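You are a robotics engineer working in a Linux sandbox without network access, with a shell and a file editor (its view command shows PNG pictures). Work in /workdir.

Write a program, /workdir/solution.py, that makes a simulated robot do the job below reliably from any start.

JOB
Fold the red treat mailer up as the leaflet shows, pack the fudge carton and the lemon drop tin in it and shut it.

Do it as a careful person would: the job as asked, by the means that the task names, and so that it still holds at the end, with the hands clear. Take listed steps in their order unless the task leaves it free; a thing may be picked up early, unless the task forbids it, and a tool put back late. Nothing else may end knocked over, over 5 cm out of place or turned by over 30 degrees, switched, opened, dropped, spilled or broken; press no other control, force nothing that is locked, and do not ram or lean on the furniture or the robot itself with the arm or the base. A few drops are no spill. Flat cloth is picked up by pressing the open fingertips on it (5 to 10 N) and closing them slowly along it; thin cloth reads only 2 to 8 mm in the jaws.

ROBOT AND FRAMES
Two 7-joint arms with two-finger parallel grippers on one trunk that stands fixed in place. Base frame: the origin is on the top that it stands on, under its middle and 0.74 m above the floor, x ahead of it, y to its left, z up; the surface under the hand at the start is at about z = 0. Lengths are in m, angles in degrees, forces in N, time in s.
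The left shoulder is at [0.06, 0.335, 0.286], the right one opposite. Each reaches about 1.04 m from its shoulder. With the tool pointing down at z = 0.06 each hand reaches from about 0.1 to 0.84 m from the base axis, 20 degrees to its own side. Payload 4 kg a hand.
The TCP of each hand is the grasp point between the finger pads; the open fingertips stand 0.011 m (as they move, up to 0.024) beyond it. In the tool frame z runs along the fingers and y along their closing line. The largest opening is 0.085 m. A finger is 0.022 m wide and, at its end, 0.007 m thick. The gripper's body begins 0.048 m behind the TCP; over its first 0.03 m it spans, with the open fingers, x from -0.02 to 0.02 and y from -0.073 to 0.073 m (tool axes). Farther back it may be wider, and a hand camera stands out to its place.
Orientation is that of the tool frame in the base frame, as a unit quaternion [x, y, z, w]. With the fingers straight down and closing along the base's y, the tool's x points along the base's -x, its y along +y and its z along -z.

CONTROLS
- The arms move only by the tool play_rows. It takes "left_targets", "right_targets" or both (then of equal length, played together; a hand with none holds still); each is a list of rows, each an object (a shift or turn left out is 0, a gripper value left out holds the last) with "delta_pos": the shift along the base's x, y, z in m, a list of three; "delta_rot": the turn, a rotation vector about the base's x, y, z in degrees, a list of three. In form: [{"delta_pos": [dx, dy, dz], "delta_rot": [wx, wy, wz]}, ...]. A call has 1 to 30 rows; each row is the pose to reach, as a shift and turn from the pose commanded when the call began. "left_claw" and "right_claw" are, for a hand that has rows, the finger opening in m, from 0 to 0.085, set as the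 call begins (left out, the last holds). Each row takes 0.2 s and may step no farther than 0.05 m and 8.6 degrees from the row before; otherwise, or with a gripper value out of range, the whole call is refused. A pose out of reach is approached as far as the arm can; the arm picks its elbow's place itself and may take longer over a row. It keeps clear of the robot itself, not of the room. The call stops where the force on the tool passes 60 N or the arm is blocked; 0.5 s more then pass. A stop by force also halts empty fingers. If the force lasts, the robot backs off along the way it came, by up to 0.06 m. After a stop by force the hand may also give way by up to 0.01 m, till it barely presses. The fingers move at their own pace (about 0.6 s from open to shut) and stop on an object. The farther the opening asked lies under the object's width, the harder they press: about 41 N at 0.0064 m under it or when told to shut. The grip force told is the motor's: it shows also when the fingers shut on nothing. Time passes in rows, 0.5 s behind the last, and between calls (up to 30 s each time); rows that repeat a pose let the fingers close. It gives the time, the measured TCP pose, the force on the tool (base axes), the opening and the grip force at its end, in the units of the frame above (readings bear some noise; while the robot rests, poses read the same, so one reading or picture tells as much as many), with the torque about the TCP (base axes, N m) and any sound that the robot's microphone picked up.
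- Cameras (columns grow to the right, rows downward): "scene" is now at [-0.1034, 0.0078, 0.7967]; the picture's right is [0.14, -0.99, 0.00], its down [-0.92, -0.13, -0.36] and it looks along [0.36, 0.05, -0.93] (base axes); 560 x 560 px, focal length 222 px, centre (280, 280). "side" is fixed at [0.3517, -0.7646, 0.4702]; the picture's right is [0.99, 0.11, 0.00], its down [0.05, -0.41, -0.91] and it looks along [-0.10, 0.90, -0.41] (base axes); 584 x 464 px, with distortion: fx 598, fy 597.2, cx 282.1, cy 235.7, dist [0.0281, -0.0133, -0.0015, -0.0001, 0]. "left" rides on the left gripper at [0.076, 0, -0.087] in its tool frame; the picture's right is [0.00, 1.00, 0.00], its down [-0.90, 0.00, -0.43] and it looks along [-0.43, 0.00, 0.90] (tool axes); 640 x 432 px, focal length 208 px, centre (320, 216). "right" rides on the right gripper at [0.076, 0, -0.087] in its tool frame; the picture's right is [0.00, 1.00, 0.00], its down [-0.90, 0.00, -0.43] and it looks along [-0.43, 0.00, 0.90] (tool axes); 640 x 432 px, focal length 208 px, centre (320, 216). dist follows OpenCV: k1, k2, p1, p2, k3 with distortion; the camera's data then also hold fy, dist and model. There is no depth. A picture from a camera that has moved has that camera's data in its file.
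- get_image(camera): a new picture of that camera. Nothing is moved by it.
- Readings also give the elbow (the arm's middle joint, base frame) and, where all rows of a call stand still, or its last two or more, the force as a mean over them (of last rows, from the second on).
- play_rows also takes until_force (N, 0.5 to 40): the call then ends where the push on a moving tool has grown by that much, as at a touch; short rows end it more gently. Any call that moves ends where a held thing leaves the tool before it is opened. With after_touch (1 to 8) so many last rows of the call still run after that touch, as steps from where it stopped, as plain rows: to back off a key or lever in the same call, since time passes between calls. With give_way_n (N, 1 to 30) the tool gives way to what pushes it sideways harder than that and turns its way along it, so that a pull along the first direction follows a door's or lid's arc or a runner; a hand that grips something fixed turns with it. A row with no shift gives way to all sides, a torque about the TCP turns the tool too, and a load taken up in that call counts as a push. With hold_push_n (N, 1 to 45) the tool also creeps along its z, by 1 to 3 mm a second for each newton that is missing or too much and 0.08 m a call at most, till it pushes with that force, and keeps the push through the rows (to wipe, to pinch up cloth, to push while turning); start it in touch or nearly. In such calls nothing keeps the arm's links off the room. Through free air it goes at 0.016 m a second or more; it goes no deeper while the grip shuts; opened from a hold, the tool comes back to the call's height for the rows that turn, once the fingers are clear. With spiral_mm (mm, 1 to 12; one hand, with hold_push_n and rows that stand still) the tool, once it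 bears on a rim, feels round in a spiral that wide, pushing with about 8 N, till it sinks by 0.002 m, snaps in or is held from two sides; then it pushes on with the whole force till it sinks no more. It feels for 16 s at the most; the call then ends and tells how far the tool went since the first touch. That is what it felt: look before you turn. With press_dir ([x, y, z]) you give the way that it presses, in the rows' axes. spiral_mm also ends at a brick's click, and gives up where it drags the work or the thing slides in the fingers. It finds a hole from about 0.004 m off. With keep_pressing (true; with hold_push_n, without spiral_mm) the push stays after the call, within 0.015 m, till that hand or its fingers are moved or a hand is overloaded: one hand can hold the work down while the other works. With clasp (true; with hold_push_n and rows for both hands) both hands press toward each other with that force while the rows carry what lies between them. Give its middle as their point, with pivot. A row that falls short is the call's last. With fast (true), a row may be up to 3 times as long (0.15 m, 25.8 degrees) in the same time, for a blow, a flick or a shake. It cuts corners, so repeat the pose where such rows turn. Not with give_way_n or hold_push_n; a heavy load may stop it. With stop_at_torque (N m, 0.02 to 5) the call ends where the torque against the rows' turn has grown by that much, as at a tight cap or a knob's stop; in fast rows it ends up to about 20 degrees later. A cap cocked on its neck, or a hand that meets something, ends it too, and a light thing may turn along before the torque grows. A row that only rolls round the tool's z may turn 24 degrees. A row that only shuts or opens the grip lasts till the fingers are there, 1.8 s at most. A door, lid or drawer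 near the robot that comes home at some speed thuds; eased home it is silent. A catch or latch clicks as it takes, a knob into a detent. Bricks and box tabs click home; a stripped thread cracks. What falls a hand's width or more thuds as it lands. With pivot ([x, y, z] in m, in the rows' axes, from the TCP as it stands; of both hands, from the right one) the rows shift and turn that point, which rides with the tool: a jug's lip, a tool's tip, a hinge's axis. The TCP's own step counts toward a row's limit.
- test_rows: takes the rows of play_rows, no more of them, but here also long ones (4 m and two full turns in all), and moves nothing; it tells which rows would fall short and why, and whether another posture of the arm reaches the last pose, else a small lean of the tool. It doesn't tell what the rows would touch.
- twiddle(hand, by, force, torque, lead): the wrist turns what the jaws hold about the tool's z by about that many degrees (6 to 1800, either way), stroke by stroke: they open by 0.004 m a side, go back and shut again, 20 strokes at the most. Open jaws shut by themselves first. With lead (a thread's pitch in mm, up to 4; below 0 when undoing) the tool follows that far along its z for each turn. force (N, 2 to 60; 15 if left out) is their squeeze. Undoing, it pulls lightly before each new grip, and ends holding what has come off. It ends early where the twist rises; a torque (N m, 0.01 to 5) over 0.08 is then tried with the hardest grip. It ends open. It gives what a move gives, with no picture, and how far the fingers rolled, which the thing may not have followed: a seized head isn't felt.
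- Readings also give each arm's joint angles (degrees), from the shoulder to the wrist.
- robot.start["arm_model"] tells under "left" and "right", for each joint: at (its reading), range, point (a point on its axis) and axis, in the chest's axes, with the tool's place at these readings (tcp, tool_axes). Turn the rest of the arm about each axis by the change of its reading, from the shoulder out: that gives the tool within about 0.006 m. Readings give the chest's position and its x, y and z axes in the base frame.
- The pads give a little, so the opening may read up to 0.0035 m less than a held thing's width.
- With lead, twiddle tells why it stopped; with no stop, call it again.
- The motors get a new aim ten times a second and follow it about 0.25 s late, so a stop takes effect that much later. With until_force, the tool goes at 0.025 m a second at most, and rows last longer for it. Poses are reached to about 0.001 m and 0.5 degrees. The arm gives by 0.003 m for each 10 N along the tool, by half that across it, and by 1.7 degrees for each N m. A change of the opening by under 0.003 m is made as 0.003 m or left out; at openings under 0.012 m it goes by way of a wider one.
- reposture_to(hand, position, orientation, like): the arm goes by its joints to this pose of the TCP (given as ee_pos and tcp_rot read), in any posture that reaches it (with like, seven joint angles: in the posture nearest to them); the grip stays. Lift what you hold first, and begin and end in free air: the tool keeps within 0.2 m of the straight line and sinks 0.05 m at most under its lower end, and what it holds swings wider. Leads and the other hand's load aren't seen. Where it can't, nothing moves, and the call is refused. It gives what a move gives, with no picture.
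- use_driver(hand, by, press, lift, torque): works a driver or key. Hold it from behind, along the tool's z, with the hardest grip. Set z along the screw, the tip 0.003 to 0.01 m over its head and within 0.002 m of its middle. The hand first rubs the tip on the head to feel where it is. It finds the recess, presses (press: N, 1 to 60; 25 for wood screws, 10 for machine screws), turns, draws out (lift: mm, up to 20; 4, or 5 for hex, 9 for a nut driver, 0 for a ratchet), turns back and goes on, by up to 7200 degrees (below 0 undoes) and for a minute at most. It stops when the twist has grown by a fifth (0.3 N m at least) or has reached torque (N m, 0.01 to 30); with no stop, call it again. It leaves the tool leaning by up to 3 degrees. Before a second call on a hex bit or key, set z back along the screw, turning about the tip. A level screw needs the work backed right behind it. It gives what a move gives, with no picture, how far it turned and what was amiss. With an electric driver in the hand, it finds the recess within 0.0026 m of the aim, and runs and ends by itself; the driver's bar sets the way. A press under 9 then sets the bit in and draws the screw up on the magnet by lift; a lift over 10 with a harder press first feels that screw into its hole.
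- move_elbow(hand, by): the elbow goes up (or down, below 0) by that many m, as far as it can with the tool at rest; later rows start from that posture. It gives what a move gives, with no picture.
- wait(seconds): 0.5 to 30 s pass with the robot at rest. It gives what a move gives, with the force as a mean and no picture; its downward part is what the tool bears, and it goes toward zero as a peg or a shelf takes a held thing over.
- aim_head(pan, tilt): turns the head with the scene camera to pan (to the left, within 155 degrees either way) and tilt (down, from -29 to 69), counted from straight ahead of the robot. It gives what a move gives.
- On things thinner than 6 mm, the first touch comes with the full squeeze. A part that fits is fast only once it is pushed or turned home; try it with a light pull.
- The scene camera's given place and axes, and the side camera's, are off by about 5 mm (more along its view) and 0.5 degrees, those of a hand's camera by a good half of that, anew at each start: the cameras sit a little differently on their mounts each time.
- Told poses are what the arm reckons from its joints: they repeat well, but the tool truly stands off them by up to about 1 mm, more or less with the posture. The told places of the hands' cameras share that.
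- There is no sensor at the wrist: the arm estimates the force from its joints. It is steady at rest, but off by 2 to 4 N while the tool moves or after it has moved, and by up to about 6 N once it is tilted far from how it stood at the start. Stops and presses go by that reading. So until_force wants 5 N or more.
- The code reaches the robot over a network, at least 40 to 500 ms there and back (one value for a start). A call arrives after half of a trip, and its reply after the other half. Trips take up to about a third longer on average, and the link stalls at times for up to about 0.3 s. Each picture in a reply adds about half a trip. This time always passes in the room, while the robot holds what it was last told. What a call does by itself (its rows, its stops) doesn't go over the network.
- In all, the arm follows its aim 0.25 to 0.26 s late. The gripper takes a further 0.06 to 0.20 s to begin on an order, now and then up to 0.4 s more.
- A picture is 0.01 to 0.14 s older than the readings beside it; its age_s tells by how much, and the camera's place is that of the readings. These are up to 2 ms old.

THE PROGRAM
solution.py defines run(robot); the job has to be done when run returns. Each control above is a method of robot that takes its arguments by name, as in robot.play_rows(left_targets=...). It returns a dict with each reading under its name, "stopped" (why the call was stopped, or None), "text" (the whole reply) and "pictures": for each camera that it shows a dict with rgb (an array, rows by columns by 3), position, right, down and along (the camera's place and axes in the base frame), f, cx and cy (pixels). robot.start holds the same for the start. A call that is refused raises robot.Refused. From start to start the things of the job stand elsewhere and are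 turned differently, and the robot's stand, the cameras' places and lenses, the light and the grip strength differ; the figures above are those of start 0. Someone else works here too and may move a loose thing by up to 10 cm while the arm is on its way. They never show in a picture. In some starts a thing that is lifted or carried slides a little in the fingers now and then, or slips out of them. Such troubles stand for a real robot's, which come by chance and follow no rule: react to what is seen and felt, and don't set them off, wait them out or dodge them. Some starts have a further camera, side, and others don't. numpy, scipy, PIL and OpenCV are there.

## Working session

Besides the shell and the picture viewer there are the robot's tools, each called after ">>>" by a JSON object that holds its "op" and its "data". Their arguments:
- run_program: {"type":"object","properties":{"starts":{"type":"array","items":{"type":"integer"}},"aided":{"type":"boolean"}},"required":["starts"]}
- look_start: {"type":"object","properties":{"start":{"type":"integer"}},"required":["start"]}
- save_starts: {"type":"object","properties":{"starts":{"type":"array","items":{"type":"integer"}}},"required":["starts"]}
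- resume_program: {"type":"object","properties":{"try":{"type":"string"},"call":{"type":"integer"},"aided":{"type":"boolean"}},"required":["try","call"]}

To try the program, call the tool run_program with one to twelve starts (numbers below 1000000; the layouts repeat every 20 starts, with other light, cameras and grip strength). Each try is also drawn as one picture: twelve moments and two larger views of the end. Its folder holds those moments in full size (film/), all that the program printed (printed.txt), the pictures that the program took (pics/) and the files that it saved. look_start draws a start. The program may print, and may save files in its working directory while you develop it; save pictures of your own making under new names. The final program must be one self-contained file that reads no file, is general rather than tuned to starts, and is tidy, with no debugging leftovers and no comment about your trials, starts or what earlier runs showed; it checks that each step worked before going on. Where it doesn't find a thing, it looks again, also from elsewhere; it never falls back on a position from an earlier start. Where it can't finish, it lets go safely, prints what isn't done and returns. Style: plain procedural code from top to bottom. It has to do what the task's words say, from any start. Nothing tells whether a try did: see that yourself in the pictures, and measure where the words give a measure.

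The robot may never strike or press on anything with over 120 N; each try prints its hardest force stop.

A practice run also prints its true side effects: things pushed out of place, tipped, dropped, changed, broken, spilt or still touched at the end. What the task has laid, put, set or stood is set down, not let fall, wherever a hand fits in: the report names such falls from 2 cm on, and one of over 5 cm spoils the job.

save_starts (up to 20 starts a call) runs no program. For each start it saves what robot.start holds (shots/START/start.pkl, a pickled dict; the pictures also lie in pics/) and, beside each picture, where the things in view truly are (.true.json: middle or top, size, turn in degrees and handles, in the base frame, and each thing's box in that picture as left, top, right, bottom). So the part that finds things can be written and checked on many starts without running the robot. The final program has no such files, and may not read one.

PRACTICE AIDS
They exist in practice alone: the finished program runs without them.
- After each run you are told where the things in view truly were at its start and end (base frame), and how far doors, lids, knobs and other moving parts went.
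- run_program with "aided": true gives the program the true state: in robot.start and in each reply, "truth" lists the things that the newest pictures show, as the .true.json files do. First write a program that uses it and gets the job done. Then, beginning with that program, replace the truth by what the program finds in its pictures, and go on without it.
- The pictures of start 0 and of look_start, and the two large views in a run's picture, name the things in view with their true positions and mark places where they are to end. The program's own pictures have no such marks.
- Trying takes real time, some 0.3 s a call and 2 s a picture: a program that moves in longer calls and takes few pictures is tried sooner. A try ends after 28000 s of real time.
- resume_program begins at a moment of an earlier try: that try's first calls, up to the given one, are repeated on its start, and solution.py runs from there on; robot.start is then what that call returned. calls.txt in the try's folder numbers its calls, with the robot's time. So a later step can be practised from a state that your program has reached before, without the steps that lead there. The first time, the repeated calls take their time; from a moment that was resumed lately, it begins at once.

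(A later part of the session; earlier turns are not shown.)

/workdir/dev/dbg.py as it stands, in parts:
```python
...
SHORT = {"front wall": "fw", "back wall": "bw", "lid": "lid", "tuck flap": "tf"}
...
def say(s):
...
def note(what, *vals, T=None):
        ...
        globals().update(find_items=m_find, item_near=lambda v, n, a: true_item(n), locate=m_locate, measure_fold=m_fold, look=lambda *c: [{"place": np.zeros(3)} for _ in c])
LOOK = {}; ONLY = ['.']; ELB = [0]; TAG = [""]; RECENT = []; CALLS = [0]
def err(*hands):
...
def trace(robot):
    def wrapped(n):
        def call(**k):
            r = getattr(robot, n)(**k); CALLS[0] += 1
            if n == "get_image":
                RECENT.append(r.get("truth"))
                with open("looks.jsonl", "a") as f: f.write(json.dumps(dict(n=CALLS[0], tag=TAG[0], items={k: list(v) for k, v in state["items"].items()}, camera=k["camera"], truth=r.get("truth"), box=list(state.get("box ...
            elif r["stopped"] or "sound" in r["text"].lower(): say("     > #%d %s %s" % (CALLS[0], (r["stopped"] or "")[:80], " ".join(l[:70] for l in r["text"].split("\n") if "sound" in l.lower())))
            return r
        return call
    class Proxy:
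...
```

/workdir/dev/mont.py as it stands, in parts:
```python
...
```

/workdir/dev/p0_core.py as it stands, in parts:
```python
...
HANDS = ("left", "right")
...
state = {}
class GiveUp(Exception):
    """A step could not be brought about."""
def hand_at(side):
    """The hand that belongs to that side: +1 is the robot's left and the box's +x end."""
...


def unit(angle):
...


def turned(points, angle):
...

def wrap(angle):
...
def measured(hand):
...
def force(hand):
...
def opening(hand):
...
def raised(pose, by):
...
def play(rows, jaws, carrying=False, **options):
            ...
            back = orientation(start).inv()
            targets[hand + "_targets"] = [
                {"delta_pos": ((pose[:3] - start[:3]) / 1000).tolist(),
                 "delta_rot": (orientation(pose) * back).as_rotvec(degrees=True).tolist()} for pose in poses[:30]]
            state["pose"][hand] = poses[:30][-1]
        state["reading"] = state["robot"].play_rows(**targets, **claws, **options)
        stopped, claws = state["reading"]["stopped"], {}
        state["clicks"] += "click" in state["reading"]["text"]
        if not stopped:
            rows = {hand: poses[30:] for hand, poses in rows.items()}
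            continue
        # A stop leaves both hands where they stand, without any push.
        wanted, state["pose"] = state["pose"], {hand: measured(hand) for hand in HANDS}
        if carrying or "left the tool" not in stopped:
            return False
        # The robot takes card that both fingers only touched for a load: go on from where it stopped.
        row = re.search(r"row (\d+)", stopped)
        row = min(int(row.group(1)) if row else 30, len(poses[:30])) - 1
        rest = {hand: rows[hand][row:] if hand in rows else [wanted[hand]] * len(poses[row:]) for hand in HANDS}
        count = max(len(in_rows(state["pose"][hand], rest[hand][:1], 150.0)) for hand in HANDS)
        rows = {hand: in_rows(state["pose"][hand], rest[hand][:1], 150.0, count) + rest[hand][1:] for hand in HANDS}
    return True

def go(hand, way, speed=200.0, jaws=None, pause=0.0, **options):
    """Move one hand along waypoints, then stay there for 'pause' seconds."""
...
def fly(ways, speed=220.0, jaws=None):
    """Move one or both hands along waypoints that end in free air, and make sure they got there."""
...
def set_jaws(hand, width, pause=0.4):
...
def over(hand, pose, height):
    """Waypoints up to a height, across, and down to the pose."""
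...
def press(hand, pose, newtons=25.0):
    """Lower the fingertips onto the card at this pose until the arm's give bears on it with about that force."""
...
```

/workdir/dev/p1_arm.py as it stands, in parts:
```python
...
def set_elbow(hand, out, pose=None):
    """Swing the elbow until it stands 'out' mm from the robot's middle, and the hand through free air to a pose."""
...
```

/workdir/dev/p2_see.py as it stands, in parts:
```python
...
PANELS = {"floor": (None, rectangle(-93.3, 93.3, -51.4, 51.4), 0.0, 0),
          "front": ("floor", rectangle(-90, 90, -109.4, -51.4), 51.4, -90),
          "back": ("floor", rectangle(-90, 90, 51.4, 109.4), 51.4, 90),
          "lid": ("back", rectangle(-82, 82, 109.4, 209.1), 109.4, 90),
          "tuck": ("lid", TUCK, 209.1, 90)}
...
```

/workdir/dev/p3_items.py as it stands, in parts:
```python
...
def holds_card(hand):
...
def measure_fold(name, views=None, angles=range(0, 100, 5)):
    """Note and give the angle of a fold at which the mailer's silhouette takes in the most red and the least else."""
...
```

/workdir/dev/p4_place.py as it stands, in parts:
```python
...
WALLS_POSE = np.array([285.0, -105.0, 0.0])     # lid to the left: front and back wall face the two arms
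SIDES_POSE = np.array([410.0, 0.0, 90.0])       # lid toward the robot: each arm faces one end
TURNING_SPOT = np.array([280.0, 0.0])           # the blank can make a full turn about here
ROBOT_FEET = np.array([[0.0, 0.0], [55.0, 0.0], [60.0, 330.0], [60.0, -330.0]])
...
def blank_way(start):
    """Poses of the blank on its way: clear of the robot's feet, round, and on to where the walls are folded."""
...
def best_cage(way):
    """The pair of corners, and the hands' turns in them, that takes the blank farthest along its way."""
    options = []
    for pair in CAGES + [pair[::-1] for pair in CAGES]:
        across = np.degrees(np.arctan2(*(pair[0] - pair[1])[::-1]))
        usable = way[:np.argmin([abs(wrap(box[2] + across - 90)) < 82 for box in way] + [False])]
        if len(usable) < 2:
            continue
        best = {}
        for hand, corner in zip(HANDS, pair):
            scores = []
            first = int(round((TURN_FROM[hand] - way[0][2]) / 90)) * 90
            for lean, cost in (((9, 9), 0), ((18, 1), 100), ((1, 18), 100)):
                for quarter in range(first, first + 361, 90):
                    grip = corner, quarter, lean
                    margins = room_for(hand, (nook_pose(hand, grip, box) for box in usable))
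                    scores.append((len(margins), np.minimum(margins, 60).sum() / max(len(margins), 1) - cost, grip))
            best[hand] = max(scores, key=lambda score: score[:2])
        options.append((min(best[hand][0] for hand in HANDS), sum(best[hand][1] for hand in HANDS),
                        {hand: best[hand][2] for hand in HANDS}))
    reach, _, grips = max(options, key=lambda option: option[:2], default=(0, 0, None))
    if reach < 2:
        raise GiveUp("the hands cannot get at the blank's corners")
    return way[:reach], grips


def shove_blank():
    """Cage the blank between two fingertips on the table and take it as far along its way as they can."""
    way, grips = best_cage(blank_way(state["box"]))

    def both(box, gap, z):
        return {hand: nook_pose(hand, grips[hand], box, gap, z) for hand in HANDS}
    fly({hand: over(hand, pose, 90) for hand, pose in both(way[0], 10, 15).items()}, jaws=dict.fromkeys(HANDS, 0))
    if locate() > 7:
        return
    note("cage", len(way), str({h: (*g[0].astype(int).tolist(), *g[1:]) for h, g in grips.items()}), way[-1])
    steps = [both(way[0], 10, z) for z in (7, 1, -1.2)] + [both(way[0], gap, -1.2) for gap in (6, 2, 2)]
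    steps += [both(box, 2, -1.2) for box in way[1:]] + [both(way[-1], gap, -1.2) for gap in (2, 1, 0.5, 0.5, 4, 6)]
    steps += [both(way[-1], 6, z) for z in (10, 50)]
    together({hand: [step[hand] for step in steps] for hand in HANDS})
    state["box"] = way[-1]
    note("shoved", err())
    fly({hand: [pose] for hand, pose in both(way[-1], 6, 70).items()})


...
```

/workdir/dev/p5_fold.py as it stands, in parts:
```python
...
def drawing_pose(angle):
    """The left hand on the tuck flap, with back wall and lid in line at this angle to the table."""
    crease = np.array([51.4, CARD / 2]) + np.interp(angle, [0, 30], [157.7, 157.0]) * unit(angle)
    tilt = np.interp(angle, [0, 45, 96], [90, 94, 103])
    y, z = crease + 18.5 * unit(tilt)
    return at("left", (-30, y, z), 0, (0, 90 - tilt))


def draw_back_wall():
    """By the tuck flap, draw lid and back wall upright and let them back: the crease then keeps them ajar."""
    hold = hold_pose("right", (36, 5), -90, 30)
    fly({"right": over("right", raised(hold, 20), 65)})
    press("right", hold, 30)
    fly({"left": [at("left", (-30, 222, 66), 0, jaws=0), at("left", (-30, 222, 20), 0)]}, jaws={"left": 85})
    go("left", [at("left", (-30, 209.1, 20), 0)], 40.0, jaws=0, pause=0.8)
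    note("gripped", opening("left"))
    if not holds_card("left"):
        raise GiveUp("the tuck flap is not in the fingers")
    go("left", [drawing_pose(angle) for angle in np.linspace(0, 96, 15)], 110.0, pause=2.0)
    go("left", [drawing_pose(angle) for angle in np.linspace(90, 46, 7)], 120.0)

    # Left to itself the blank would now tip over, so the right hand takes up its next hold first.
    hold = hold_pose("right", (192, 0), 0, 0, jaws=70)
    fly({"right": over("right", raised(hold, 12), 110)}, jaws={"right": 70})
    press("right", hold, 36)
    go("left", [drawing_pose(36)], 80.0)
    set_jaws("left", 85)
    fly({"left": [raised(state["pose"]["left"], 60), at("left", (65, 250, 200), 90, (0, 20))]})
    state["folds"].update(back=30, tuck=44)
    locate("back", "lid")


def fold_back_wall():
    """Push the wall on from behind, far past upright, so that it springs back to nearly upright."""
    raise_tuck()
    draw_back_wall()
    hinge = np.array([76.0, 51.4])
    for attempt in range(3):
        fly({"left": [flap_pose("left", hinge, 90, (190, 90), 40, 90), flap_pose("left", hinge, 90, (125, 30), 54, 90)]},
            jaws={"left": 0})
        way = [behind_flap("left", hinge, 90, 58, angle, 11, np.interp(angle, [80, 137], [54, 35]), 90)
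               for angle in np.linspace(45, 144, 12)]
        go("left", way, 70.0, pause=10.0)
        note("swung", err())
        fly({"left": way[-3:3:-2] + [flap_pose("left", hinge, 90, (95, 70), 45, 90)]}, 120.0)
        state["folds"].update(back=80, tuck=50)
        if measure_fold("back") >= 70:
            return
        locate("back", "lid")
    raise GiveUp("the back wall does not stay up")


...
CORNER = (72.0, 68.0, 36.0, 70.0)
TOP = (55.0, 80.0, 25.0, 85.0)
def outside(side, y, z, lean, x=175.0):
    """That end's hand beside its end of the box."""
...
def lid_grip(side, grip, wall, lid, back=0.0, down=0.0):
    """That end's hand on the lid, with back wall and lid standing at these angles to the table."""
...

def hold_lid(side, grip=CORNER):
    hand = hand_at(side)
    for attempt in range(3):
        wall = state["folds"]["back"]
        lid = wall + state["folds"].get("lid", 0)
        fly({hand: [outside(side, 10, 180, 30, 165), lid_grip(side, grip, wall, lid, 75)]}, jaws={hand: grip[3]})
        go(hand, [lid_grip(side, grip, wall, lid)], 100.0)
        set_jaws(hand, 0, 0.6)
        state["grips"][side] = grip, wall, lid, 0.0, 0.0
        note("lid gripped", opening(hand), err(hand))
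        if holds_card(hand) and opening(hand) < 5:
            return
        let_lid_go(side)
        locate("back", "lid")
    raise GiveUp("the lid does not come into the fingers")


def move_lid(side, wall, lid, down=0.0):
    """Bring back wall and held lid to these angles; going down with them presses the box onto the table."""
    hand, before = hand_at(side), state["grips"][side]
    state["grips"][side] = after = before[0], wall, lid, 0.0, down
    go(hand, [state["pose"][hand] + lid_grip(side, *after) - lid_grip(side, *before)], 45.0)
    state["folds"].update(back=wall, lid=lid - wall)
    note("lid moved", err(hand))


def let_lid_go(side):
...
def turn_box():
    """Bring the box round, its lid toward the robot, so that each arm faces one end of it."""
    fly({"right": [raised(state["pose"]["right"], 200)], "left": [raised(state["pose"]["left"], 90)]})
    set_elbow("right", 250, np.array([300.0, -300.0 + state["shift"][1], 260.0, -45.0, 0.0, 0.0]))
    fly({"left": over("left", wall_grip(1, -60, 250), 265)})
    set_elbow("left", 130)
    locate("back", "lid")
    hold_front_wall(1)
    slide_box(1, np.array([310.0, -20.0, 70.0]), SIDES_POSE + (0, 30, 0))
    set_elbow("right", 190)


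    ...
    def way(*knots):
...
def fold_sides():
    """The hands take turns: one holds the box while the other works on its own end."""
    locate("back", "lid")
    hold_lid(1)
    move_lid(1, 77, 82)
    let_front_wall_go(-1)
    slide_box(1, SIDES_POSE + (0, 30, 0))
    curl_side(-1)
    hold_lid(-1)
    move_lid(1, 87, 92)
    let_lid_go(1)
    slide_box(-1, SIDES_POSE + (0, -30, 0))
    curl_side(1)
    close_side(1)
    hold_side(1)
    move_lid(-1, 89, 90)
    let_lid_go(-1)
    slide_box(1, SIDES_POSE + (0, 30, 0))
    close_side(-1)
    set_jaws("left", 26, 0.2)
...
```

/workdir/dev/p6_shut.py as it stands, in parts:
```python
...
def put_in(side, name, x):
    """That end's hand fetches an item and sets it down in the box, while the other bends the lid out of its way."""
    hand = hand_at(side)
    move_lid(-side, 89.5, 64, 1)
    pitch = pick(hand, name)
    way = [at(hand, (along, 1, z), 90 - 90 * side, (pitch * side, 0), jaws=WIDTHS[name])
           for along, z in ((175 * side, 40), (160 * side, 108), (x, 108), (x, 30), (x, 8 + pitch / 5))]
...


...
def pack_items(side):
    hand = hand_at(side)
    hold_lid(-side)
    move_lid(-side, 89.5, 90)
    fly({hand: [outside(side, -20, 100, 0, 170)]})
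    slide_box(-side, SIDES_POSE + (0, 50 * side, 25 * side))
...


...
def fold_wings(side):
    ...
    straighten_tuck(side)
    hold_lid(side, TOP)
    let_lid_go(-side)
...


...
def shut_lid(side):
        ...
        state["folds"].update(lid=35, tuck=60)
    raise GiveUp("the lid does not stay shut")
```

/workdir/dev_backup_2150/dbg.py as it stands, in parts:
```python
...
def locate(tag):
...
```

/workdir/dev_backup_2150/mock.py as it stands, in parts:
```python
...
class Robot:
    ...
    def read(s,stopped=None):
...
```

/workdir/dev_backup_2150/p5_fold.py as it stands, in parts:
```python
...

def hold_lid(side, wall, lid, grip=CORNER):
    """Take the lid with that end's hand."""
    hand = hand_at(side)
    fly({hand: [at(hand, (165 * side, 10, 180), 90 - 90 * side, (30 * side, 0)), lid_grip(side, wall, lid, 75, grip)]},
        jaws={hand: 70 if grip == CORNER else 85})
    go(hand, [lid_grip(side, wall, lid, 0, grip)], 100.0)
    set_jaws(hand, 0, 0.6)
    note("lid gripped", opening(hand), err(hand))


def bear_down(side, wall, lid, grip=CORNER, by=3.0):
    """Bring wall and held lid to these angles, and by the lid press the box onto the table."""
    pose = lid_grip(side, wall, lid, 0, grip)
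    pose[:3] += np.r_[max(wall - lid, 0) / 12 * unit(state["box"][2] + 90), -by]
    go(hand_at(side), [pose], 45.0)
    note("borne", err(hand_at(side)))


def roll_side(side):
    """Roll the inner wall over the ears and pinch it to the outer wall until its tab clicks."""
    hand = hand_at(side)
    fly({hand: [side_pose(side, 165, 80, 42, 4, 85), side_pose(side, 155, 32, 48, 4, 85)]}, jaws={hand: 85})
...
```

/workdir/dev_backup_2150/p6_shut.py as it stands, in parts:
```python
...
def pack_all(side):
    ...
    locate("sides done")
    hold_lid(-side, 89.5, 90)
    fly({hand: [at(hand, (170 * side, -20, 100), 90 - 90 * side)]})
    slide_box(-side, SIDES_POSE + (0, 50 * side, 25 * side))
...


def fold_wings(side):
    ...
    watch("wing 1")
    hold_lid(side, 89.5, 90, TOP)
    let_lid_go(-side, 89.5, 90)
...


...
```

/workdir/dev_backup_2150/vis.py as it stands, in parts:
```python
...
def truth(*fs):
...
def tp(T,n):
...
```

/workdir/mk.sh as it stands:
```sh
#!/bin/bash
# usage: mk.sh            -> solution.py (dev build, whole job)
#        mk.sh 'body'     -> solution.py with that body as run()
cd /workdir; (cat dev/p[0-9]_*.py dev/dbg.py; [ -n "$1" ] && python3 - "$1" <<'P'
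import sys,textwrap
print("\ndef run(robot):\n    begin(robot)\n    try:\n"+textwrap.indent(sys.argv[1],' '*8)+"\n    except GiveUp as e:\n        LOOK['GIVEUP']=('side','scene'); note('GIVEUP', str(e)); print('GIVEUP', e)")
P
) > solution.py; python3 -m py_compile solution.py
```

```bash
cd /workdir && python3 nn.py 062 'cage|shoved|@flat|@at corners|@placed' xx | cut -c1-150; python3 dev/mont.py 2 560 runs/064_start1/pics/035_scene.png runs/064_start1/pics/042_scene.png
```

```text
== 062_start1
44 #27 @flat | off -1.2 -0.7 -0.3
50 #31 @caged | off 0.0 0.0 0.0
50 #31 cage 21 {'left': (-137, -53, 90, (9, 9)), 'right': (137, 53, 90, (18, 1))} [238.5 -8.6 -53.2]
59 #33 shoved L d[-0.1 0.4 0.2] z76.4 F[-1 -1 0] R d[0 -1.1 -0.4] z74.8 F[2 1 -1]
60 #37 @flat | off 16.8 16.8 -33.8
66 #41 @caged | off 0.0 0.0 0.0
66 #41 cage 21 {'left': (-82, 202, 0, (9, 9)), 'right': (137, -53, 90, (9, 9))} [285 -105 0]
75 #43 shoved L d[-0.4 0 -0.5] z75.7 F[0 1 -1] R d[-0.1 -0.6 0.3] z76.5 F[1 0 -1]
76 #47 @flat | off 6.0 4.0 -2.0
== 062_start10
== 062_start14
44 #27 @flat | off 0.6 -0.1 -0.3
52 #31 @caged | off 0.0 0.0 0.0
52 #31 cage 31 {'left': (137, 53, -90, (9, 9)), 'right': (-137, -53, 0, (9, 9))} [285 -105 0]
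63 #33 shoved L d[-0.6 0.7 0.8] z77.0 F[0 -1 -2] R d[0 0.6 -0.1] z76.1 F[0 2 -1]
64 #37 @flat | off 1.0 7.0 -2.0
== 062_start16
40 #27 @flat | off -0.6 0.3 0.4
44 #31 @caged | off 0.0 0.0 0.0
44 #31 cage 17 {'left': (-137, -53, 90, (9, 9)), 'right': (137, 53, 90, (18, 1))} [238.7 -8.8 -53.1]
51 #32 shoved L d[-0.1 0 0.2] z76.4 F[0 0 0] R d[0.5 -0.3 -0.1] z75.1 F[1 0 0]
52 #36 @flat | off 24.6 40.7 -35.9
57 #40 @caged | off 0.0 0.0 0.0
57 #40 cage 22 {'left': (-82, 202, 0, (9, 9)), 'right': (137, -53, 90, (9, 9))} [285 -105 0]
65 #42 shoved L d[-0.7 0 0.4] z76.6 F[0 -1 -1] R d[0.5 0.4 0.1] z76.3 F[1 2 1]
66 #46 @flat | off 5.0 4.0 -2.0
== 062_start18
49 #37 @flat | off -0.2 -0.3 -0.3
55 #41 @caged | off 0.0 0.0 0.0
55 #41 cage 34 {'left': (137, -53, -180, (18, 1)), 'right': (-137, 53, -90, (9, 9))} [310 5.4 29.8]
66 #43 shoved L d[0.1 0.1 0.1] z76.5 F[-3 2 1] R d[-0.6 -0.9 0.3] z76.5 F[-1 0 -1]
67 #47 @flat | off -0.4 -4.8 2.2
71 #51 @caged | off 0.0 0.0 0.0
71 #51 cage 10 {'left': (137, 53, -90, (9, 9)), 'right': (-137, -53, 0, (9, 9))} [315 -45 0]
77 #52 shoved L d[0.8 -0.5 0.4] z76.6 F[0 2 0] R d[-0.4 -1.2 0.5] z76.7 F[-3 1 -2]
78 #56 @flat | off 1.0 5.0 -2.0
== 062_start2
== 062_start4
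45 #42 @flat | off -0.2 1.3 0.1
50 #46 @caged | off 0.0 0.0 0.0
50 #46 cage 25 {'left': (137, 53, -90, (9, 9)), 'right': (-137, -53, -90, (18, 1))} [282.5 -90.4 0]
59 #48 shoved L d[-0.1 0.6 -0.3] z75.9 F[0 0 -1] R d[-0.9 -0.2 -0.1] z75.1 F[0 1 -1]
60 #52 @flat | off -39.5 -24.6 8.0
65 #56 @caged | off 0.0 0.0 0.0
65 #56 cage 5 {'left': (-82, 202, 0, (9, 9)), 'right': (137, -53, 0, (9, 9))} [285 -105 0]
69 #57 shoved L d[0.2 1.1 0.2] z76.4 F[0 1 -1] R d[-0.4 -0.2 0.6] z76.8 F[-1 -1 0]
70 #61 @flat | off 0.0 -5.0 2.0
== 062_start7
46 #41 @flat | off 0.1 0.8 -0.1
52 #45 @caged | off 0.0 0.0 0.0
52 #45 cage 18 {'left': (137, 53, -90, (9, 9)), 'right': (-137, -53, 90, (9, 9))} [285 -105 0]
60 #47 shoved L d[-0.7 0.2 -0] z76.2 F[2 1 0] R d[-0.4 -0.7 0.5] z76.7 F[0 3 -1]
60 #51 @flat | off 0.0 8.0 -2.0
```

View /workdir/v.png

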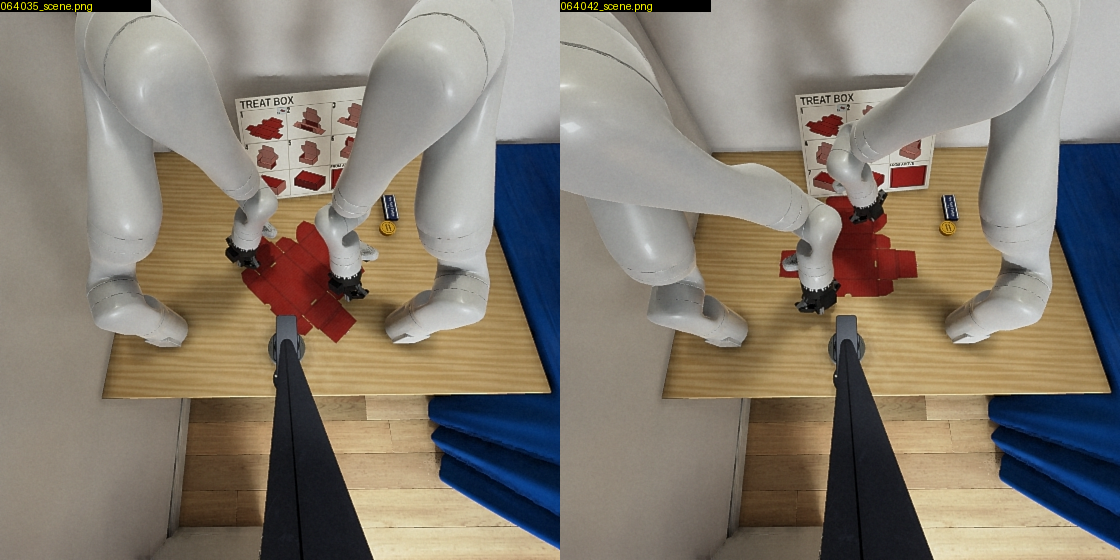

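```bash
cd /workdir && python3 - <<'EOF'
p='dev/p4_place.py';s=open(p).read()
s=s.replace('''            for lean, cost in (((9, 9), 0), ((18, 1), 100), ((1, 18), 100)):
                for quarter in range(first, first + 361, 90):
                    grip = corner, quarter, lean
''','''            for quarter in range(first, first + 361, 90):
                # Leaning far along the jaws' line, the fingers' backs would rest on the card.
                for lean, cost in (((9, 9), 0), ((20, 1), 100), ((1, 10), 100)):
                    grip = corner, quarter, lean[::-1] if quarter % 180 else lean
''')
s=s.replace('''for gap in (6, 2, 2)]
    steps += [both(box, 2, -1.2) for box in way[1:]] + [both(way[-1], gap, -1.2) for gap in (2, 1, 0.5, 0.5, 4, 6)]''','''for gap in (6, 2, 1)]
    steps += [both(box, 1, -1.2) for box in way[1:]] + [both(way[-1], gap, -1.2) for gap in (1, 0.5, 0.5, 4, 6)]''')
open(p,'w').write(s)
EOF
cat > t13.py <<'EOF'
import sys; sys.path.insert(0,'dev')
from vis import *
rng=np.random.default_rng(0)
def plan(box,sh):
    state['shift']=sh;o=[]
    for i in range(8):
        off=box-WALLS_POSE-sh
        if np.hypot(*off[:2])<12 and abs(wrap(off[2]))<4: return o
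        try: way,g=best_cage(blank_way(box))
        except GiveUp: return o+['FAIL',box]
        box=way[-1]+rng.normal(size=3)*(2,2,1);o.append((len(way),*[g[h][2] for h in HANDS if g[h][2]!=(9,9)]))
    return o+['LONG']
B=[tp(truth(*glob.glob(f'shots/{k}/pics/*.png')),'mailer') for k in range(20)]
for k in range(20): print(k,B[k],plan(B[k],np.array([30.,60,0])*(k==18)))
bad=0;n=0
for k in range(20):
  for j in range(int(sys.argv[1])):
    a=rng.uniform(0,360);b=B[k]+np.r_[rng.uniform(30,100)*unit(a),rng.normal()*10]
    o=turned(np.vstack([p[1] for p in PANELS.values()]),b[2])+b[:2]
    if np.linalg.norm(o[:,None]-ROBOT_FEET[[0,2,3]],axis=2).min()<50: continue
    r=plan(b,np.array([30.,60,0])*(k==18));n+=1
    if any(isinstance(x,str) for x in r): print(k,b,r);bad+=1
print(bad,n)
EOF
time python3 t13.py 4
```

```text
0 [297. 115. -28.] [(16,)]
1 [ 201.  -24. -136.] [(21, (20, 1)), (13,)]
2 [ 272. -136.   63.] [(24, (20, 1))]
3 [322. 154.  83.] [(27,)]
4 [ 285. -172.   70.] [(26, (20, 1))]
5 [249. 139. -96.] [(27,)]
6 [320. 131. 101.] [(28,)]
7 [375. 115.  40.] [(18,)]
8 [ 256.  175. -113.] [(15, (1, 20)), (18,)]
9 [198. 223. -93.] [(30, (1, 20))]
10 [386. 141. 106.] [(28,)]
11 [ 297.  151. -168.] [(24,), (14,)]
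12 [291. 125. -27.] [(17,)]
13 [360. -87. -29.] [(12,)]
14 [ 362. -130.  122.] [(31,)]
15 [ 331.  129. -166.] [(24,), (13,)]
16 [ 238. -101. -118.] [(17, (20, 1)), (13,)]
17 [271.  98. -82.] [(23,)]
18 [546.  45. 155.] [(34, (20, 1)), (10,)]
19 [181. 139. -87.] [(27, (1, 20))]
4 [ 284.  -262.2   50.7] ['FAIL', array([ 284. , -262.2,   50.7])]
1 65
real	0m8.834s
user	0m8.941s
sys	0m0.056s
```

```bash
cd /workdir && python3 - <<'EOF'
p='dev/p4_place.py';s=open(p).read()
s=s.replace("SIDES_POSE = np.array([410.0","SIDES_POSE = np.array([415.0")
open(p,'w').write(s)
p='dev/p5_fold.py';s=open(p).read()
a=s.index('def hold_lid');b=s.index('def move_lid')
s=s[:a]+'''def hold_lid(side, wall, lid, grip=CORNER):
    """Take the lid, meeting it halfway if it sags, and hold it at these angles."""
    hand, folds = hand_at(side), state["folds"]
    for attempt in range(3):
        pose = lid_grip(side, grip, wall, lid)
        sag = (lid_grip(side, grip, folds["back"], folds["back"] + folds.get("lid", 0)) - pose) * (0.5, 0.5, 0, 0, 0, 0)
        fly({hand: [outside(side, 10, 180, 30, 165), lid_grip(side, grip, wall, lid, 75) + sag]}, jaws={hand: grip[3]})
        go(hand, [pose + sag, pose], 100.0)
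        set_jaws(hand, 0, 0.6)
        state["grips"][side] = grip, wall, lid, 0.0, 0.0
        note("lid gripped", opening(hand), err(hand))
        if holds_card(hand) and opening(hand) < 5:
            folds.update(back=wall, lid=lid - wall)
            return
        let_lid_go(side)
        locate("back", "lid")
        folds = state["folds"]
    raise GiveUp("the lid does not come into the fingers")


'''+s[b:]
s=s.replace('''    hand, folds = hand_at(side), state["folds"]
    for attempt in range(3):
        pose = lid_grip(side, grip, wall, lid)
''','''    hand = hand_at(side)
    for attempt in range(3):
        pose, folds = lid_grip(side, grip, wall, lid), state["folds"]
''').replace('''        folds = state["folds"]
    raise GiveUp("the lid does''','''    raise GiveUp("the lid does''')
s=s.replace('''    hold_lid(1)
    move_lid(1, 77, 82)
''','''    hold_lid(1, 77, 82)
''').replace('''    hold_lid(-1)
    move_lid(1, 87, 92)''','''    hold_lid(-1, 87, 92)
    move_lid(1, 87, 92)''')
s=s.replace('''    set_elbow("left", 130)
    locate("back", "lid")''','''    set_elbow("left", 130)
    locate("back")''')
open(p,'w').write(s)
p='dev/p6_shut.py';s=open(p).read()
s=s.replace('''    hold_lid(-side)
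    move_lid(-side, 89.5, 90)
''','''    hold_lid(-side, 89.5, 90)
''').replace("hold_lid(side, TOP)","hold_lid(side, 89.5, 90, TOP)")
open(p,'w').write(s)
p='dev/dbg.py';s=open(p).read()
s+='''def recall(mounts=None, **k):
    state.update(k)
    if mounts: state["mounts"] = {c: np.array(m) for c, m in mounts.items()}
'''
open(p,'w').write(s)
EOF
cat > rs.py <<'EOF'
#!/usr/bin/env python3
# rs.py run call -> python line that restores box/folds/items/mounts as of the last look before that call
import json,sys,numpy as np
L=[json.loads(l) for l in open('runs/%s/looks.jsonl'%sys.argv[1])];n=int(sys.argv[2])
l=([l for l in L if l['n']>n] or L[-1:])[0] if len(sys.argv)>3 else [l for l in L if l['n']<=n][-1]
r=lambda v:np.round(v,2).tolist()
print("recall(%r, box=np.array(%r), folds=%r, items={%s})"%({c:r(m) for c,m in l['mounts'].items()},r(l['box']),{k:r(v) for k,v in l['folds'].items()},", ".join("%r: np.array(%r)"%(k,r(v)) for k,v in l['items'].items())))
EOF
sed -n 88,114p runs/064_start1/calls.txt | tr '\n' ';'; python3 rs.py 064_start1 92
```

```text
88 158.7 s play_rows;89 159.6 s play_rows;90 159.8 s get_image;91 160.1 s get_image;92 160.4 s get_image;93 163.4 s play_rows;94 164.9 s play_rows;95 165.8 s play_rows;96 169.6 s play_rows;97 171.4 s play_rows;98 174.7 s play_rows;99 176.8 s play_rows;100 178.5 s play_rows;101 183.1 s play_rows;102 185.2 s play_rows;103 186.1 s play_rows;104 187.2 s play_rows;105 190.2 s play_rows;106 194.1 s play_rows;107 194.3 s get_image;108 194.6 s get_image;109 194.9 s get_image;110 197.4 s play_rows;111 204.1 s play_rows;112 210.8 s play_rows;113 213.1 s play_rows;114 215.2 s play_rows;recall({'scene': [3.5, -2.38, -0.16, 0.37, 0.56, -0.02], 'left': [0.45, -0.27, -0.79, 0.01, -0.03, -0.08], 'right': [-0.79, 0.01, 4.91, -0.08, -0.01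, -0.16]}, box=np.array([291.66, -102.09, -1.92]), folds={'front': 87, 'front ear+': -13, 'front ear-': -13}, items={'carton': np.array([465.0, -362.5, 0.0]), 'tin': np.array([382.5, -337.5, 0.0])})
```

```bash
cd /workdir && ./mk.sh "$(python3 rs.py 064_start1 92)
state['folds']['tuck']=55; LOOK['x']=('scene',); ONLY[0]='^(fw|bw|lid|tf)$'
hold = hold_pose('right', (36, 5), -90, 30)
fly({'right': over('right', raised(hold, 20), 65)})
press('right', hold, 30)
fly({'left': [at('left', (-30, 222, 66), 0, jaws=0), at('left', (-30, 222, 20), 0)]}, jaws={'left': 85})
go('left', [at('left', (-30, 209.1, 20), 0)], 40.0, jaws=0, pause=0.8)
note('x','gripped', err())
go('left', [drawing_pose(angle) for angle in np.linspace(0, 48, 8)], 110.0)
note('x',48, err())
go('left', [drawing_pose(angle) for angle in np.linspace(55, 96, 7)], 110.0, pause=2.0)
note('x',96, err())
go('left', [drawing_pose(angle) for angle in np.linspace(90, 46, 7)], 120.0)
note('x',46, err())
hold = hold_pose('right', (192, 0), 0, 0, jaws=70)
fly({'right': over('right', raised(hold, 12), 110)}, jaws={'right': 70})
note('x','moved', err())
state['folds'].update(back=46, tuck=48)
locate()
hold = hold_pose('right', (192, 0), 0, 0, jaws=70)
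fly({'right': [raised(hold, 12)]})
press('right', hold, 46)
note('x','pressed', err())
go('left', [drawing_pose(36)], 80.0)
note('x',36, err())
set_jaws('left', 85)
fly({'left': [raised(state['pose']['left'], 60), at('left', (65, 250, 200), 90, (0, 20))]})
state['folds'].update(back=30, tuck=44)
locate('back', 'lid')
hinge = np.array([76.0, 51.4])
fly({'left': [flap_pose('left', hinge, 90, (190, 90), 40, 90), flap_pose('left', hinge, 90, (125, 30), 54, 90)]}, jaws={'left': 0})
way = [behind_flap('left', hinge, 90, 58, angle, 11, np.interp(angle, [80, 137], [54, 35]), 90) for angle in np.linspace(45, 144, 12)]
go('left', way[:7], 70.0)
note('x','99', err())
go('left', way[7:], 70.0)
note('x','144', err())
go('left', way[-1:], 70.0, pause=9.0)
note('x','held', err())
fly({'left': way[-3:3:-2] + [flap_pose('left', hinge, 90, (95, 70), 45, 90)]}, 120.0)
state['folds'].update(back=80, tuck=50)
locate('back'); measure_fold('back')"
```

```text
(no output)
```

>>> {"op": "resume_program", "data": {"try": "064_start1", "call": 89, "aided": true}}

```text
start 1: the program ran to its end; ended at 192 s after 30 calls; force stops 0; side effects: treat box flap is still touched; picture: runs/065_start1/film.png
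truly, at the start (base frame, m): red treat mailer middle [0.201, -0.024, 0.002], turned -136.0 degrees; fudge carton middle [0.197, -0.305, 0.009], turned -114.0 degrees; red treat mailer inside top [0.204, -0.027, 0.003], turned -136.0 degrees; lemon drop tin middle [0.383, -0.338, 0.009], turned -173.0 degrees; red treat mailer left lid wing middle [0.387, -0.068, 0.002], turned to 0.0 degrees (shut 90.0, open 0.0); red treat mailer left back ear middle [0.337, -0.003, 0.002], turned to 0.0 degrees (shut 90.0, open 0.0); red treat mailer lid middle [0.312, -0.139, 0.002], turned to -0.0 degrees (shut 90.0, open 0.0); mailer leaflet middle [0.623, -0.082, 0.133], turned -84.0 degrees; red treat mailer back wall middle [0.257, -0.082, 0.002], turned to -0.0 degrees (shut 90.0, open 0.0); red treat mailer tuck flap middle [0.364, -0.193, 0.002], turned to -0.0 degrees (shut 90.0, open 0.0); red treat mailer left outer wall middle [0.29, 0.061, 0.002], turned to -0.0 degrees (shut 90.0, open 0.0); red treat mailer left wall top middle [0.313, 0.083, 0.002], turned to -0.0 degrees (shut 90.0, open 0.0); red treat mailer left inner wall middle [0.335, 0.105, 0.002], turned to -0.0 degrees (shut 90.0, open 0.0); red treat mailer right lid wing middle [0.238, -0.211, 0.002], turned to 0.0 degrees (shut 90.0, open 0.0); red treat mailer left front ear middle [0.227, 0.111, 0.002], turned to -0.0 degrees (shut 90.0, open 0.0); red treat mailer right back ear middle [0.176, -0.159, 0.002], turned to 0.0 degrees (shut 90.0, open 0.0)
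truly, at the end (base frame, m): red treat mailer middle [0.29, -0.115, 0.009], turned -2.0 degrees; fudge carton middle [0.464, -0.359, 0.009], turned 180.0 degrees; red treat mailer inside top [0.29, -0.111, 0.01], turned -2.0 degrees; lemon drop tin middle [0.383, -0.338, 0.009], turned -173.0 degrees; red treat mailer tuck flap middle [0.297, 0.057, 0.139], turned to 54.8 degrees (shut 90.0, open 0.0); red treat mailer lid middle [0.295, 0.02, 0.082], turned to 1.0 degrees (shut 90.0, open 0.0); red treat mailer left lid wing middle [0.192, 0.024, 0.084], turned to 0.1 degrees (shut 90.0, open 0.0); red treat mailer right lid wing middle [0.398, 0.017, 0.08], turned to 0.3 degrees (shut 90.0, open 0.0); red treat mailer back wall middle [0.292, -0.041, 0.032], turned to 32.3 degrees (shut 90.0, open 0.0); red treat mailer left back ear middle [0.18, -0.039, 0.033], turned to 0.1 degrees (shut 90.0, open 0.0); mailer leaflet middle [0.631, -0.082, 0.133], turned -86.0 degrees; red treat mailer right back ear middle [0.405, -0.045, 0.029], turned to 0.3 degrees (shut 90.0, open 0.0); red treat mailer right inner wall middle [0.476, -0.121, 0.008], turned to -0.0 degrees (shut 90.0, open 0.0); red treat mailer right wall top middle [0.445, -0.12, 0.007], turned to 0.1 degrees (shut 90.0, open 0.0); red treat mailer right front ear middle [0.4, -0.182, 0.026], turned to -13.1 degrees (shut 90.0, open 0.0); red treat mailer left outer wall middle [0.167, -0.111, 0.011], turned to 0.7 degrees (shut 90.0, open 0.0)
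truly, parts that move: red treat mailer left lid wing turns from 90 (shut) to 0 (open) degrees: 0 at the start, 0 to 0.1 on the way, 0.1 at the end; red treat mailer left back ear turns from 90 (shut) to 0 (open) degrees: 0 at the start, 0 to 0.1 on the way, 0.1 at the end; red treat mailer lid turns from 90 (shut) to 0 (open) degrees: -0 at the start, -0 to 11 on the way, 1 at the end; red treat mailer back wall turns from 90 (shut) to 0 (open) degrees: -0 at the start, -0 to 69 on the way, 32.3 at the end; red treat mailer tuck flap turns from 90 (shut) to 0 (open) degrees: -0 at the start, -0 to 105.9 on the way, 54.8 at the end; red treat mailer left outer wall turns from 90 (shut) to 0 (open) degrees: -0 at the start, -0 to 1.2 on the way, 0.7 at the end; red treat mailer left wall top turns from 90 (shut) to 0 (open) degrees: -0 at the start, -0 to -0 on the way, -0 at the end; red treat mailer left inner wall turns from 90 (shut) to 0 (open) degrees: -0 at the start, -0 to -0 on the way, -0 at the end
GIVEUP the mailer is not to be seen
```

```bash
cd /workdir && python3 nn.py 065
```

```text
== 065_start1
171 #7 x gripped L d[0.5 1 0.6] z44.6 F[1 2 2] R d[0.5 0.4 11.5] z16.9 F[-3 -2 29] | off -1.7 1.0 -1.1 fw=87 tf=90
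173 #9 x 48 L d[0 1.3 0.4] z161.0 F[-2 2 2] R d[0.5 0.5 11.5] z16.9 F[-3 -3 29] | off -1.7 1.0 -1.1 bw=41 fw=87 lid=11 tf=43
175 #11 x 96 L d[0.8 63.1 -3.6] z195.5 F[-1 2 1] R d[0.5 0.5 11.5] z16.9 F[-3 -3 29] | off -1.7 1.0 -1.1 bw=69 fw=87 lid=8 tf=22
178 #13 x 46 L d[5.6 50.4 -6.2] z150.7 F[4 -26 -18] R d[1.4 12.5 16.9] z22.3 F[-3 19 37] | off -3.5 25.0 -2.1 tilt 7 bw=29 fw=87 tf=50
> #14 row 3 (right hand): the held thing left the tool; the commanded pose
184 #16 x moved L d[-0.5 0.1 0.4] z157.3 F[0 0 -1] R d[0.1 -0.2 -0.7] z30.7 F[-1 0 0] | off -1.2 -13.0 -0.1 tilt 6 bw=32 tf=55
184 #19 LOC [24 8 0] moved [6.1 -6.2 3.5] | off -7.8 -6.3 -3.6 tilt 6 bw=32 tf=55
186 #23 LOC [24 10 0] moved [4.9 -5.8 3] | off -6.5 -6.8 -3.1 tilt 6 bw=32 tf=55
189 #27 LOC [25 11 4] moved [3.4 -5.8 1.2] | off -4.8 -7.0 -1.3 tilt 6 bw=32 tf=55
191 #30 GIVEUP the mailer is not to be seen | off -1.2 -13.0 -0.1 tilt 6 bw=32 tf=55
```

```bash
cd /workdir && python3 - <<'EOF'
p='dev/p5_fold.py';s=open(p).read()
s=s.replace("tilt = np.interp(angle, [0, 45, 96], [90, 94, 103])","tilt = np.interp(angle, [0, 45, 96], [90, 92, 98])")
s=s.replace('''    fly({"right": over("right", raised(hold, 20), 65)})
    press("right", hold, 30)''','''    fly({"right": over("right", raised(hold, 150), 160)})
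    set_elbow("right", 300)
    fly({"right": [raised(hold, 20)]})
    press("right", hold, 34)''')
s=s.replace('''    go("left", [drawing_pose(angle) for angle in np.linspace(90, 46, 7)], 120.0)
''','''    note("drawn", err())
    go("left", [drawing_pose(angle) for angle in np.linspace(90, 46, 7)], 120.0)
    note("eased", err())
''')
s=s.replace('press("right", hold, 36)','press("right", hold, 44)')
s=s.replace('''        if measure_fold("back") >= 70:
            return
        locate("back", "lid")''','''        locate()
        if measure_fold("back") >= 60:
            return
        locate("back")''')
s=s.replace('''    state["folds"].update(back=30, tuck=44)
    locate("back", "lid")''','''    state["folds"].update(back=30, tuck=44)
    locate("back")''')
open(p,'w').write(s)
p='dev/dbg.py';s=open(p).read()
s=s.replace('''            return r
        return call''','''            if n == "play_rows" and not r["stopped"]:
                for h in HANDS:
                    d = np.linalg.norm(1000 * np.array(r[h + "_ee_pos"]) - state["pose"][h][:3])
                    if d > 3 + np.linalg.norm(r[h + "_force"]) / 1.8 and "hold_push_n" not in k: say("     > #%d SHORT %s %.0f %s" % (CALLS[0], h, d, " ".join(l[:260] for l in r["text"].split("\\n") if not re.match("(left|right|time|chest|head|pict)", l))))
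            return r
        return call''')
open(p,'w').write(s)
EOF
./mk.sh "$(python3 rs.py 064_start1 92)
state['folds']['tuck']=55; LOOK.update(drawn=('scene',),eased=('scene',),swung=('scene',)); ONLY[0]='^(fw|bw|lid|tf)$'; ELB[0]=1
globals()['raise_tuck']=lambda: None
fold_back_wall()
print(sorted(state['reading']))
far=np.array([150.,200,300,90,0,0]); go('left',[raised(state['pose']['left'],200),far]); print(state['reading']['text'])"
```

```text
(no output)
```

>>> {"op": "resume_program", "data": {"try": "064_start1", "call": 89, "aided": true}}

```text
start 1: the program ran to its end; ended at 229 s after 39 calls; force stops 0; side effects: none; picture: runs/066_start1/film.png
truly, at the start (base frame, m): red treat mailer middle [0.201, -0.024, 0.002], turned -136.0 degrees; fudge carton middle [0.197, -0.305, 0.009], turned -114.0 degrees; red treat mailer inside top [0.204, -0.027, 0.003], turned -136.0 degrees; lemon drop tin middle [0.383, -0.338, 0.009], turned -173.0 degrees; red treat mailer left lid wing middle [0.387, -0.068, 0.002], turned to 0.0 degrees (shut 90.0, open 0.0); red treat mailer left back ear middle [0.337, -0.003, 0.002], turned to 0.0 degrees (shut 90.0, open 0.0); red treat mailer lid middle [0.312, -0.139, 0.002], turned to -0.0 degrees (shut 90.0, open 0.0); mailer leaflet middle [0.623, -0.082, 0.133], turned -84.0 degrees; red treat mailer back wall middle [0.257, -0.082, 0.002], turned to -0.0 degrees (shut 90.0, open 0.0); red treat mailer tuck flap middle [0.364, -0.193, 0.002], turned to -0.0 degrees (shut 90.0, open 0.0); red treat mailer left outer wall middle [0.29, 0.061, 0.002], turned to -0.0 degrees (shut 90.0, open 0.0); red treat mailer left wall top middle [0.313, 0.083, 0.002], turned to -0.0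 degrees (shut 90.0, open 0.0); red treat mailer left inner wall middle [0.335, 0.105, 0.002], turned to -0.0 degrees (shut 90.0, open 0.0); red treat mailer right lid wing middle [0.238, -0.211, 0.002], turned to 0.0 degrees (shut 90.0, open 0.0); red treat mailer left front ear middle [0.227, 0.111, 0.002], turned to -0.0 degrees (shut 90.0, open 0.0); red treat mailer right back ear middle [0.176, -0.159, 0.002], turned to 0.0 degrees (shut 90.0, open 0.0)
truly, at the end (base frame, m): red treat mailer middle [0.294, -0.106, 0.002], turned -1.0 degrees; fudge carton middle [0.464, -0.359, 0.009], turned 180.0 degrees; red treat mailer inside top [0.294, -0.102, 0.003], turned -1.0 degrees; lemon drop tin middle [0.383, -0.338, 0.009], turned -173.0 degrees; red treat mailer right inner wall middle [0.48, -0.109, 0.002], turned to 0.7 degrees (shut 90.0, open 0.0); red treat mailer right wall top middle [0.449, -0.109, 0.002], turned to -0.7 degrees (shut 90.0, open 0.0); red treat mailer right outer wall middle [0.416, -0.108, 0.002], turned to 0.0 degrees (shut 90.0, open 0.0); red treat mailer right back ear middle [0.407, -0.053, 0.029], turned to -0.5 degrees (shut 90.0, open 0.0); red treat mailer right front ear middle [0.405, -0.166, 0.029], turned to -13.1 degrees (shut 90.0, open 0.0); red treat mailer right lid wing middle [0.398, -0.043, 0.109], turned to 0.3 degrees (shut 90.0, open 0.0); mailer leaflet middle [0.631, -0.082, 0.133], turned -86.0 degrees; red treat mailer front wall middle [0.293, -0.159, 0.03], turned to 87.2 degrees (shut 90.0, open 0.0); red treat mailer back wall middle [0.295, -0.051, 0.03], turned to 82.3 degrees (shut 90.0, open 0.0); red treat mailer lid middle [0.295, -0.041, 0.109], turned to 1.0 degrees (shut 90.0, open 0.0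); red treat mailer tuck flap middle [0.295, -0.045, 0.181], turned to 29.9 degrees (shut 90.0, open 0.0); red treat mailer left lid wing middle [0.192, -0.039, 0.109], turned to 0.1 degrees (shut 90.0, open 0.0)
truly, parts that move: red treat mailer left lid wing turns from 90 (shut) to 0 (open) degrees: 0 at the start, 0 to 0.1 on the way, 0.1 at the end; red treat mailer left back ear turns from 90 (shut) to 0 (open) degrees: 0 at the start, -9.2 to 0.1 on the way, -9.2 at the end; red treat mailer lid turns from 90 (shut) to 0 (open) degrees: -0 at the start, -0 to 7.6 on the way, 1 at the end; red treat mailer back wall turns from 90 (shut) to 0 (open) degrees: -0 at the start, -0 to 140.6 on the way, 82.3 at the end; red treat mailer tuck flap turns from 90 (shut) to 0 (open) degrees: -0 at the start, -0.9 to 90.4 on the way, 29.9 at the end; red treat mailer left outer wall turns from 90 (shut) to 0 (open) degrees: -0 at the start, -0 to -0 on the way, 0 at the end; red treat mailer left wall top turns from 90 (shut) to 0 (open) degrees: -0 at the start, -0 to -0 on the way, -0 at the end; red treat mailer left inner wall turns from 90 (shut) to 0 (open) degrees: -0 at the start, -0 to -0 on the way, -0 at the end
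['chest axes', 'chest position', 'head pan, tilt', "left joints allow a turn about the tool's z of", 'left_ee_pos', 'left_elbow', 'left_force', 'left_grasp_force', 'left_gripper_width', 'left_joint angles', 'left_tcp_rot', 'left_torque', 'pictures', "right joints allow a turn about the tool's z of", 'right_ee_pos', 'right_elbow', 'right_force', 'right_grasp_force', 'right_gripper_width', 'right_joint angles', 'right_tcp_rot', 'right_torque', 'stopped', 'text', 'time_s', 'truth']
time_s: 228.4
left_ee_pos: [0.1502, 0.2006, 0.2999]
left_tcp_rot: [0.707, 0.708, -0.001, 0.002]
left_force: [0.8, -0.2, 0.7]
left_torque: [-0.04, 0.3, 0.11]
left_gripper_width: 0.0
left_grasp_force: 32.5
left_joint angles: [30.7, -21.6, -14.0, 123.3, -5.3, 77.6, -132.7]
left_elbow: [-0.072, 0.4153, 0.676]
right_ee_pos: [0.483, -0.1084, 0.0703]
right_tcp_rot: [1.0, -0.018, 0.001, 0.0]
right_force: [0.1, -0.1, -1.0]
right_torque: [0.12, 0.07, 0.0]
right_gripper_width: 0.0688
right_grasp_force: 0.0
right_joint angles: [33.9, 39.1, 9.8, 98.9, -9.0, 42.7, -21.8]
right_elbow: [0.2841, -0.1858, 0.611]
left joints allow a turn about the tool's z of: [340.0, -100.0]
chest position: [-0.0001, 0.0, 0.2858]
chest axes: [[1.0, 0.0, 0.0], [0.0, 1.0, 0.0], [0.0, 0.0, 1.0]]
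head pan, tilt: [-0.1, 68.0]
```

```bash
cd /workdir && python3 nn.py 066
```

```text
== 066_start1
> #1 SHORT right 14
174 #7 gripped 3.2 | e 13 -24
180 #9 drawn L d[-2.4 0 1.4] z201.2 F[-6 3 3] R d[0.5 -0.4 10.3] z16.7 F[-3 -3 32] | off -1.7 1.0 -1.1 bw=92 fw=87 lid=8 | e 9 -24
182 #11 eased L d[-0.7 1.2 1.9] z158.9 F[-2 2 6] R d[0.5 -0.4 10.3] z16.7 F[-2 -3 31] | off -1.7 1.0 -1.1 bw=44 fw=87 lid=3 tf=45 | e 18 -24
> #12 row 2 (right hand): the held thing left the tool; the commanded pose
198 #21 LOC [59 65 29] moved [1.7 -3.8 0.9] bw~36 | off 0.7 2.0 -1.0 bw=36 fw=87 tf=30 | e 24 -16
218 #26 swung L d[0.1 0.7 2.5] z46.3 F[1 8 5] R d[0.8 1.5 16.8] z17.5 F[-8 -3 34] | off 0.7 -0.0 0.0 bw=141 fw=87 tf=30 | e 15 -16
220 #30 LOC [33 12 25] moved [0.7 -2.9 0.7] | off 0.1 2.9 -0.7 bw=82 fw=87 tf=30 | e 24 -16
> #31 row 2 (right hand): the held thing left the tool; the commanded pose
223 #35 LOC [42 32 36] moved [0.7 -3.9 0.9] | off 0.1 3.9 -0.9 bw=82 fw=87 tf=30 | e 26 -18
223 #38 FOLD bw~80 | off 0.1 3.9 -0.9 bw=82 fw=87 tf=30 | e 26 -18
```

```bash
cd /workdir && python3 - <<'EOF'
p='dev/p5_fold.py';s=open(p).read()
s=s.replace('''        locate()
        if measure_fold("back") >= 60:''','''        if measure_fold("back") >= 60:''')
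s=s.replace("state[\"folds\"].update(back=30, tuck=44)","state[\"folds\"].update(back=35, tuck=30)").replace("update(back=80, tuck=50)","update(back=80)")
open(p,'w').write(s)
p='dev/p0_core.py';s=open(p).read()
s=s.replace('''        if not stopped:
            rows = {hand: poses[30:] for hand, poses in rows.items()}
            continue
''','''        if not stopped:
            # A hand that fell short of its row goes on from where it got to.
            state["pose"].update({hand: measured(hand) for hand in rows if np.linalg.norm(
                (measured(hand) - state["pose"][hand])[:3]) > 5 + np.linalg.norm(force(hand)) / 1.5})
            rows = {hand: poses[30:] for hand, poses in rows.items()}
            continue
''')
open(p,'w').write(s)
p='dev/dbg.py';s=open(p).read()
s=s.replace("LOOK = {};","LOOK = {k: ('scene',) for k in ('GIVEUP', 'lowered', 'straight', 'guided', 'entered', 'home')};")
open(p,'w').write(s)
EOF
./mk.sh; cp -r dev dev_backup_2235
```

```text
(no output)
```

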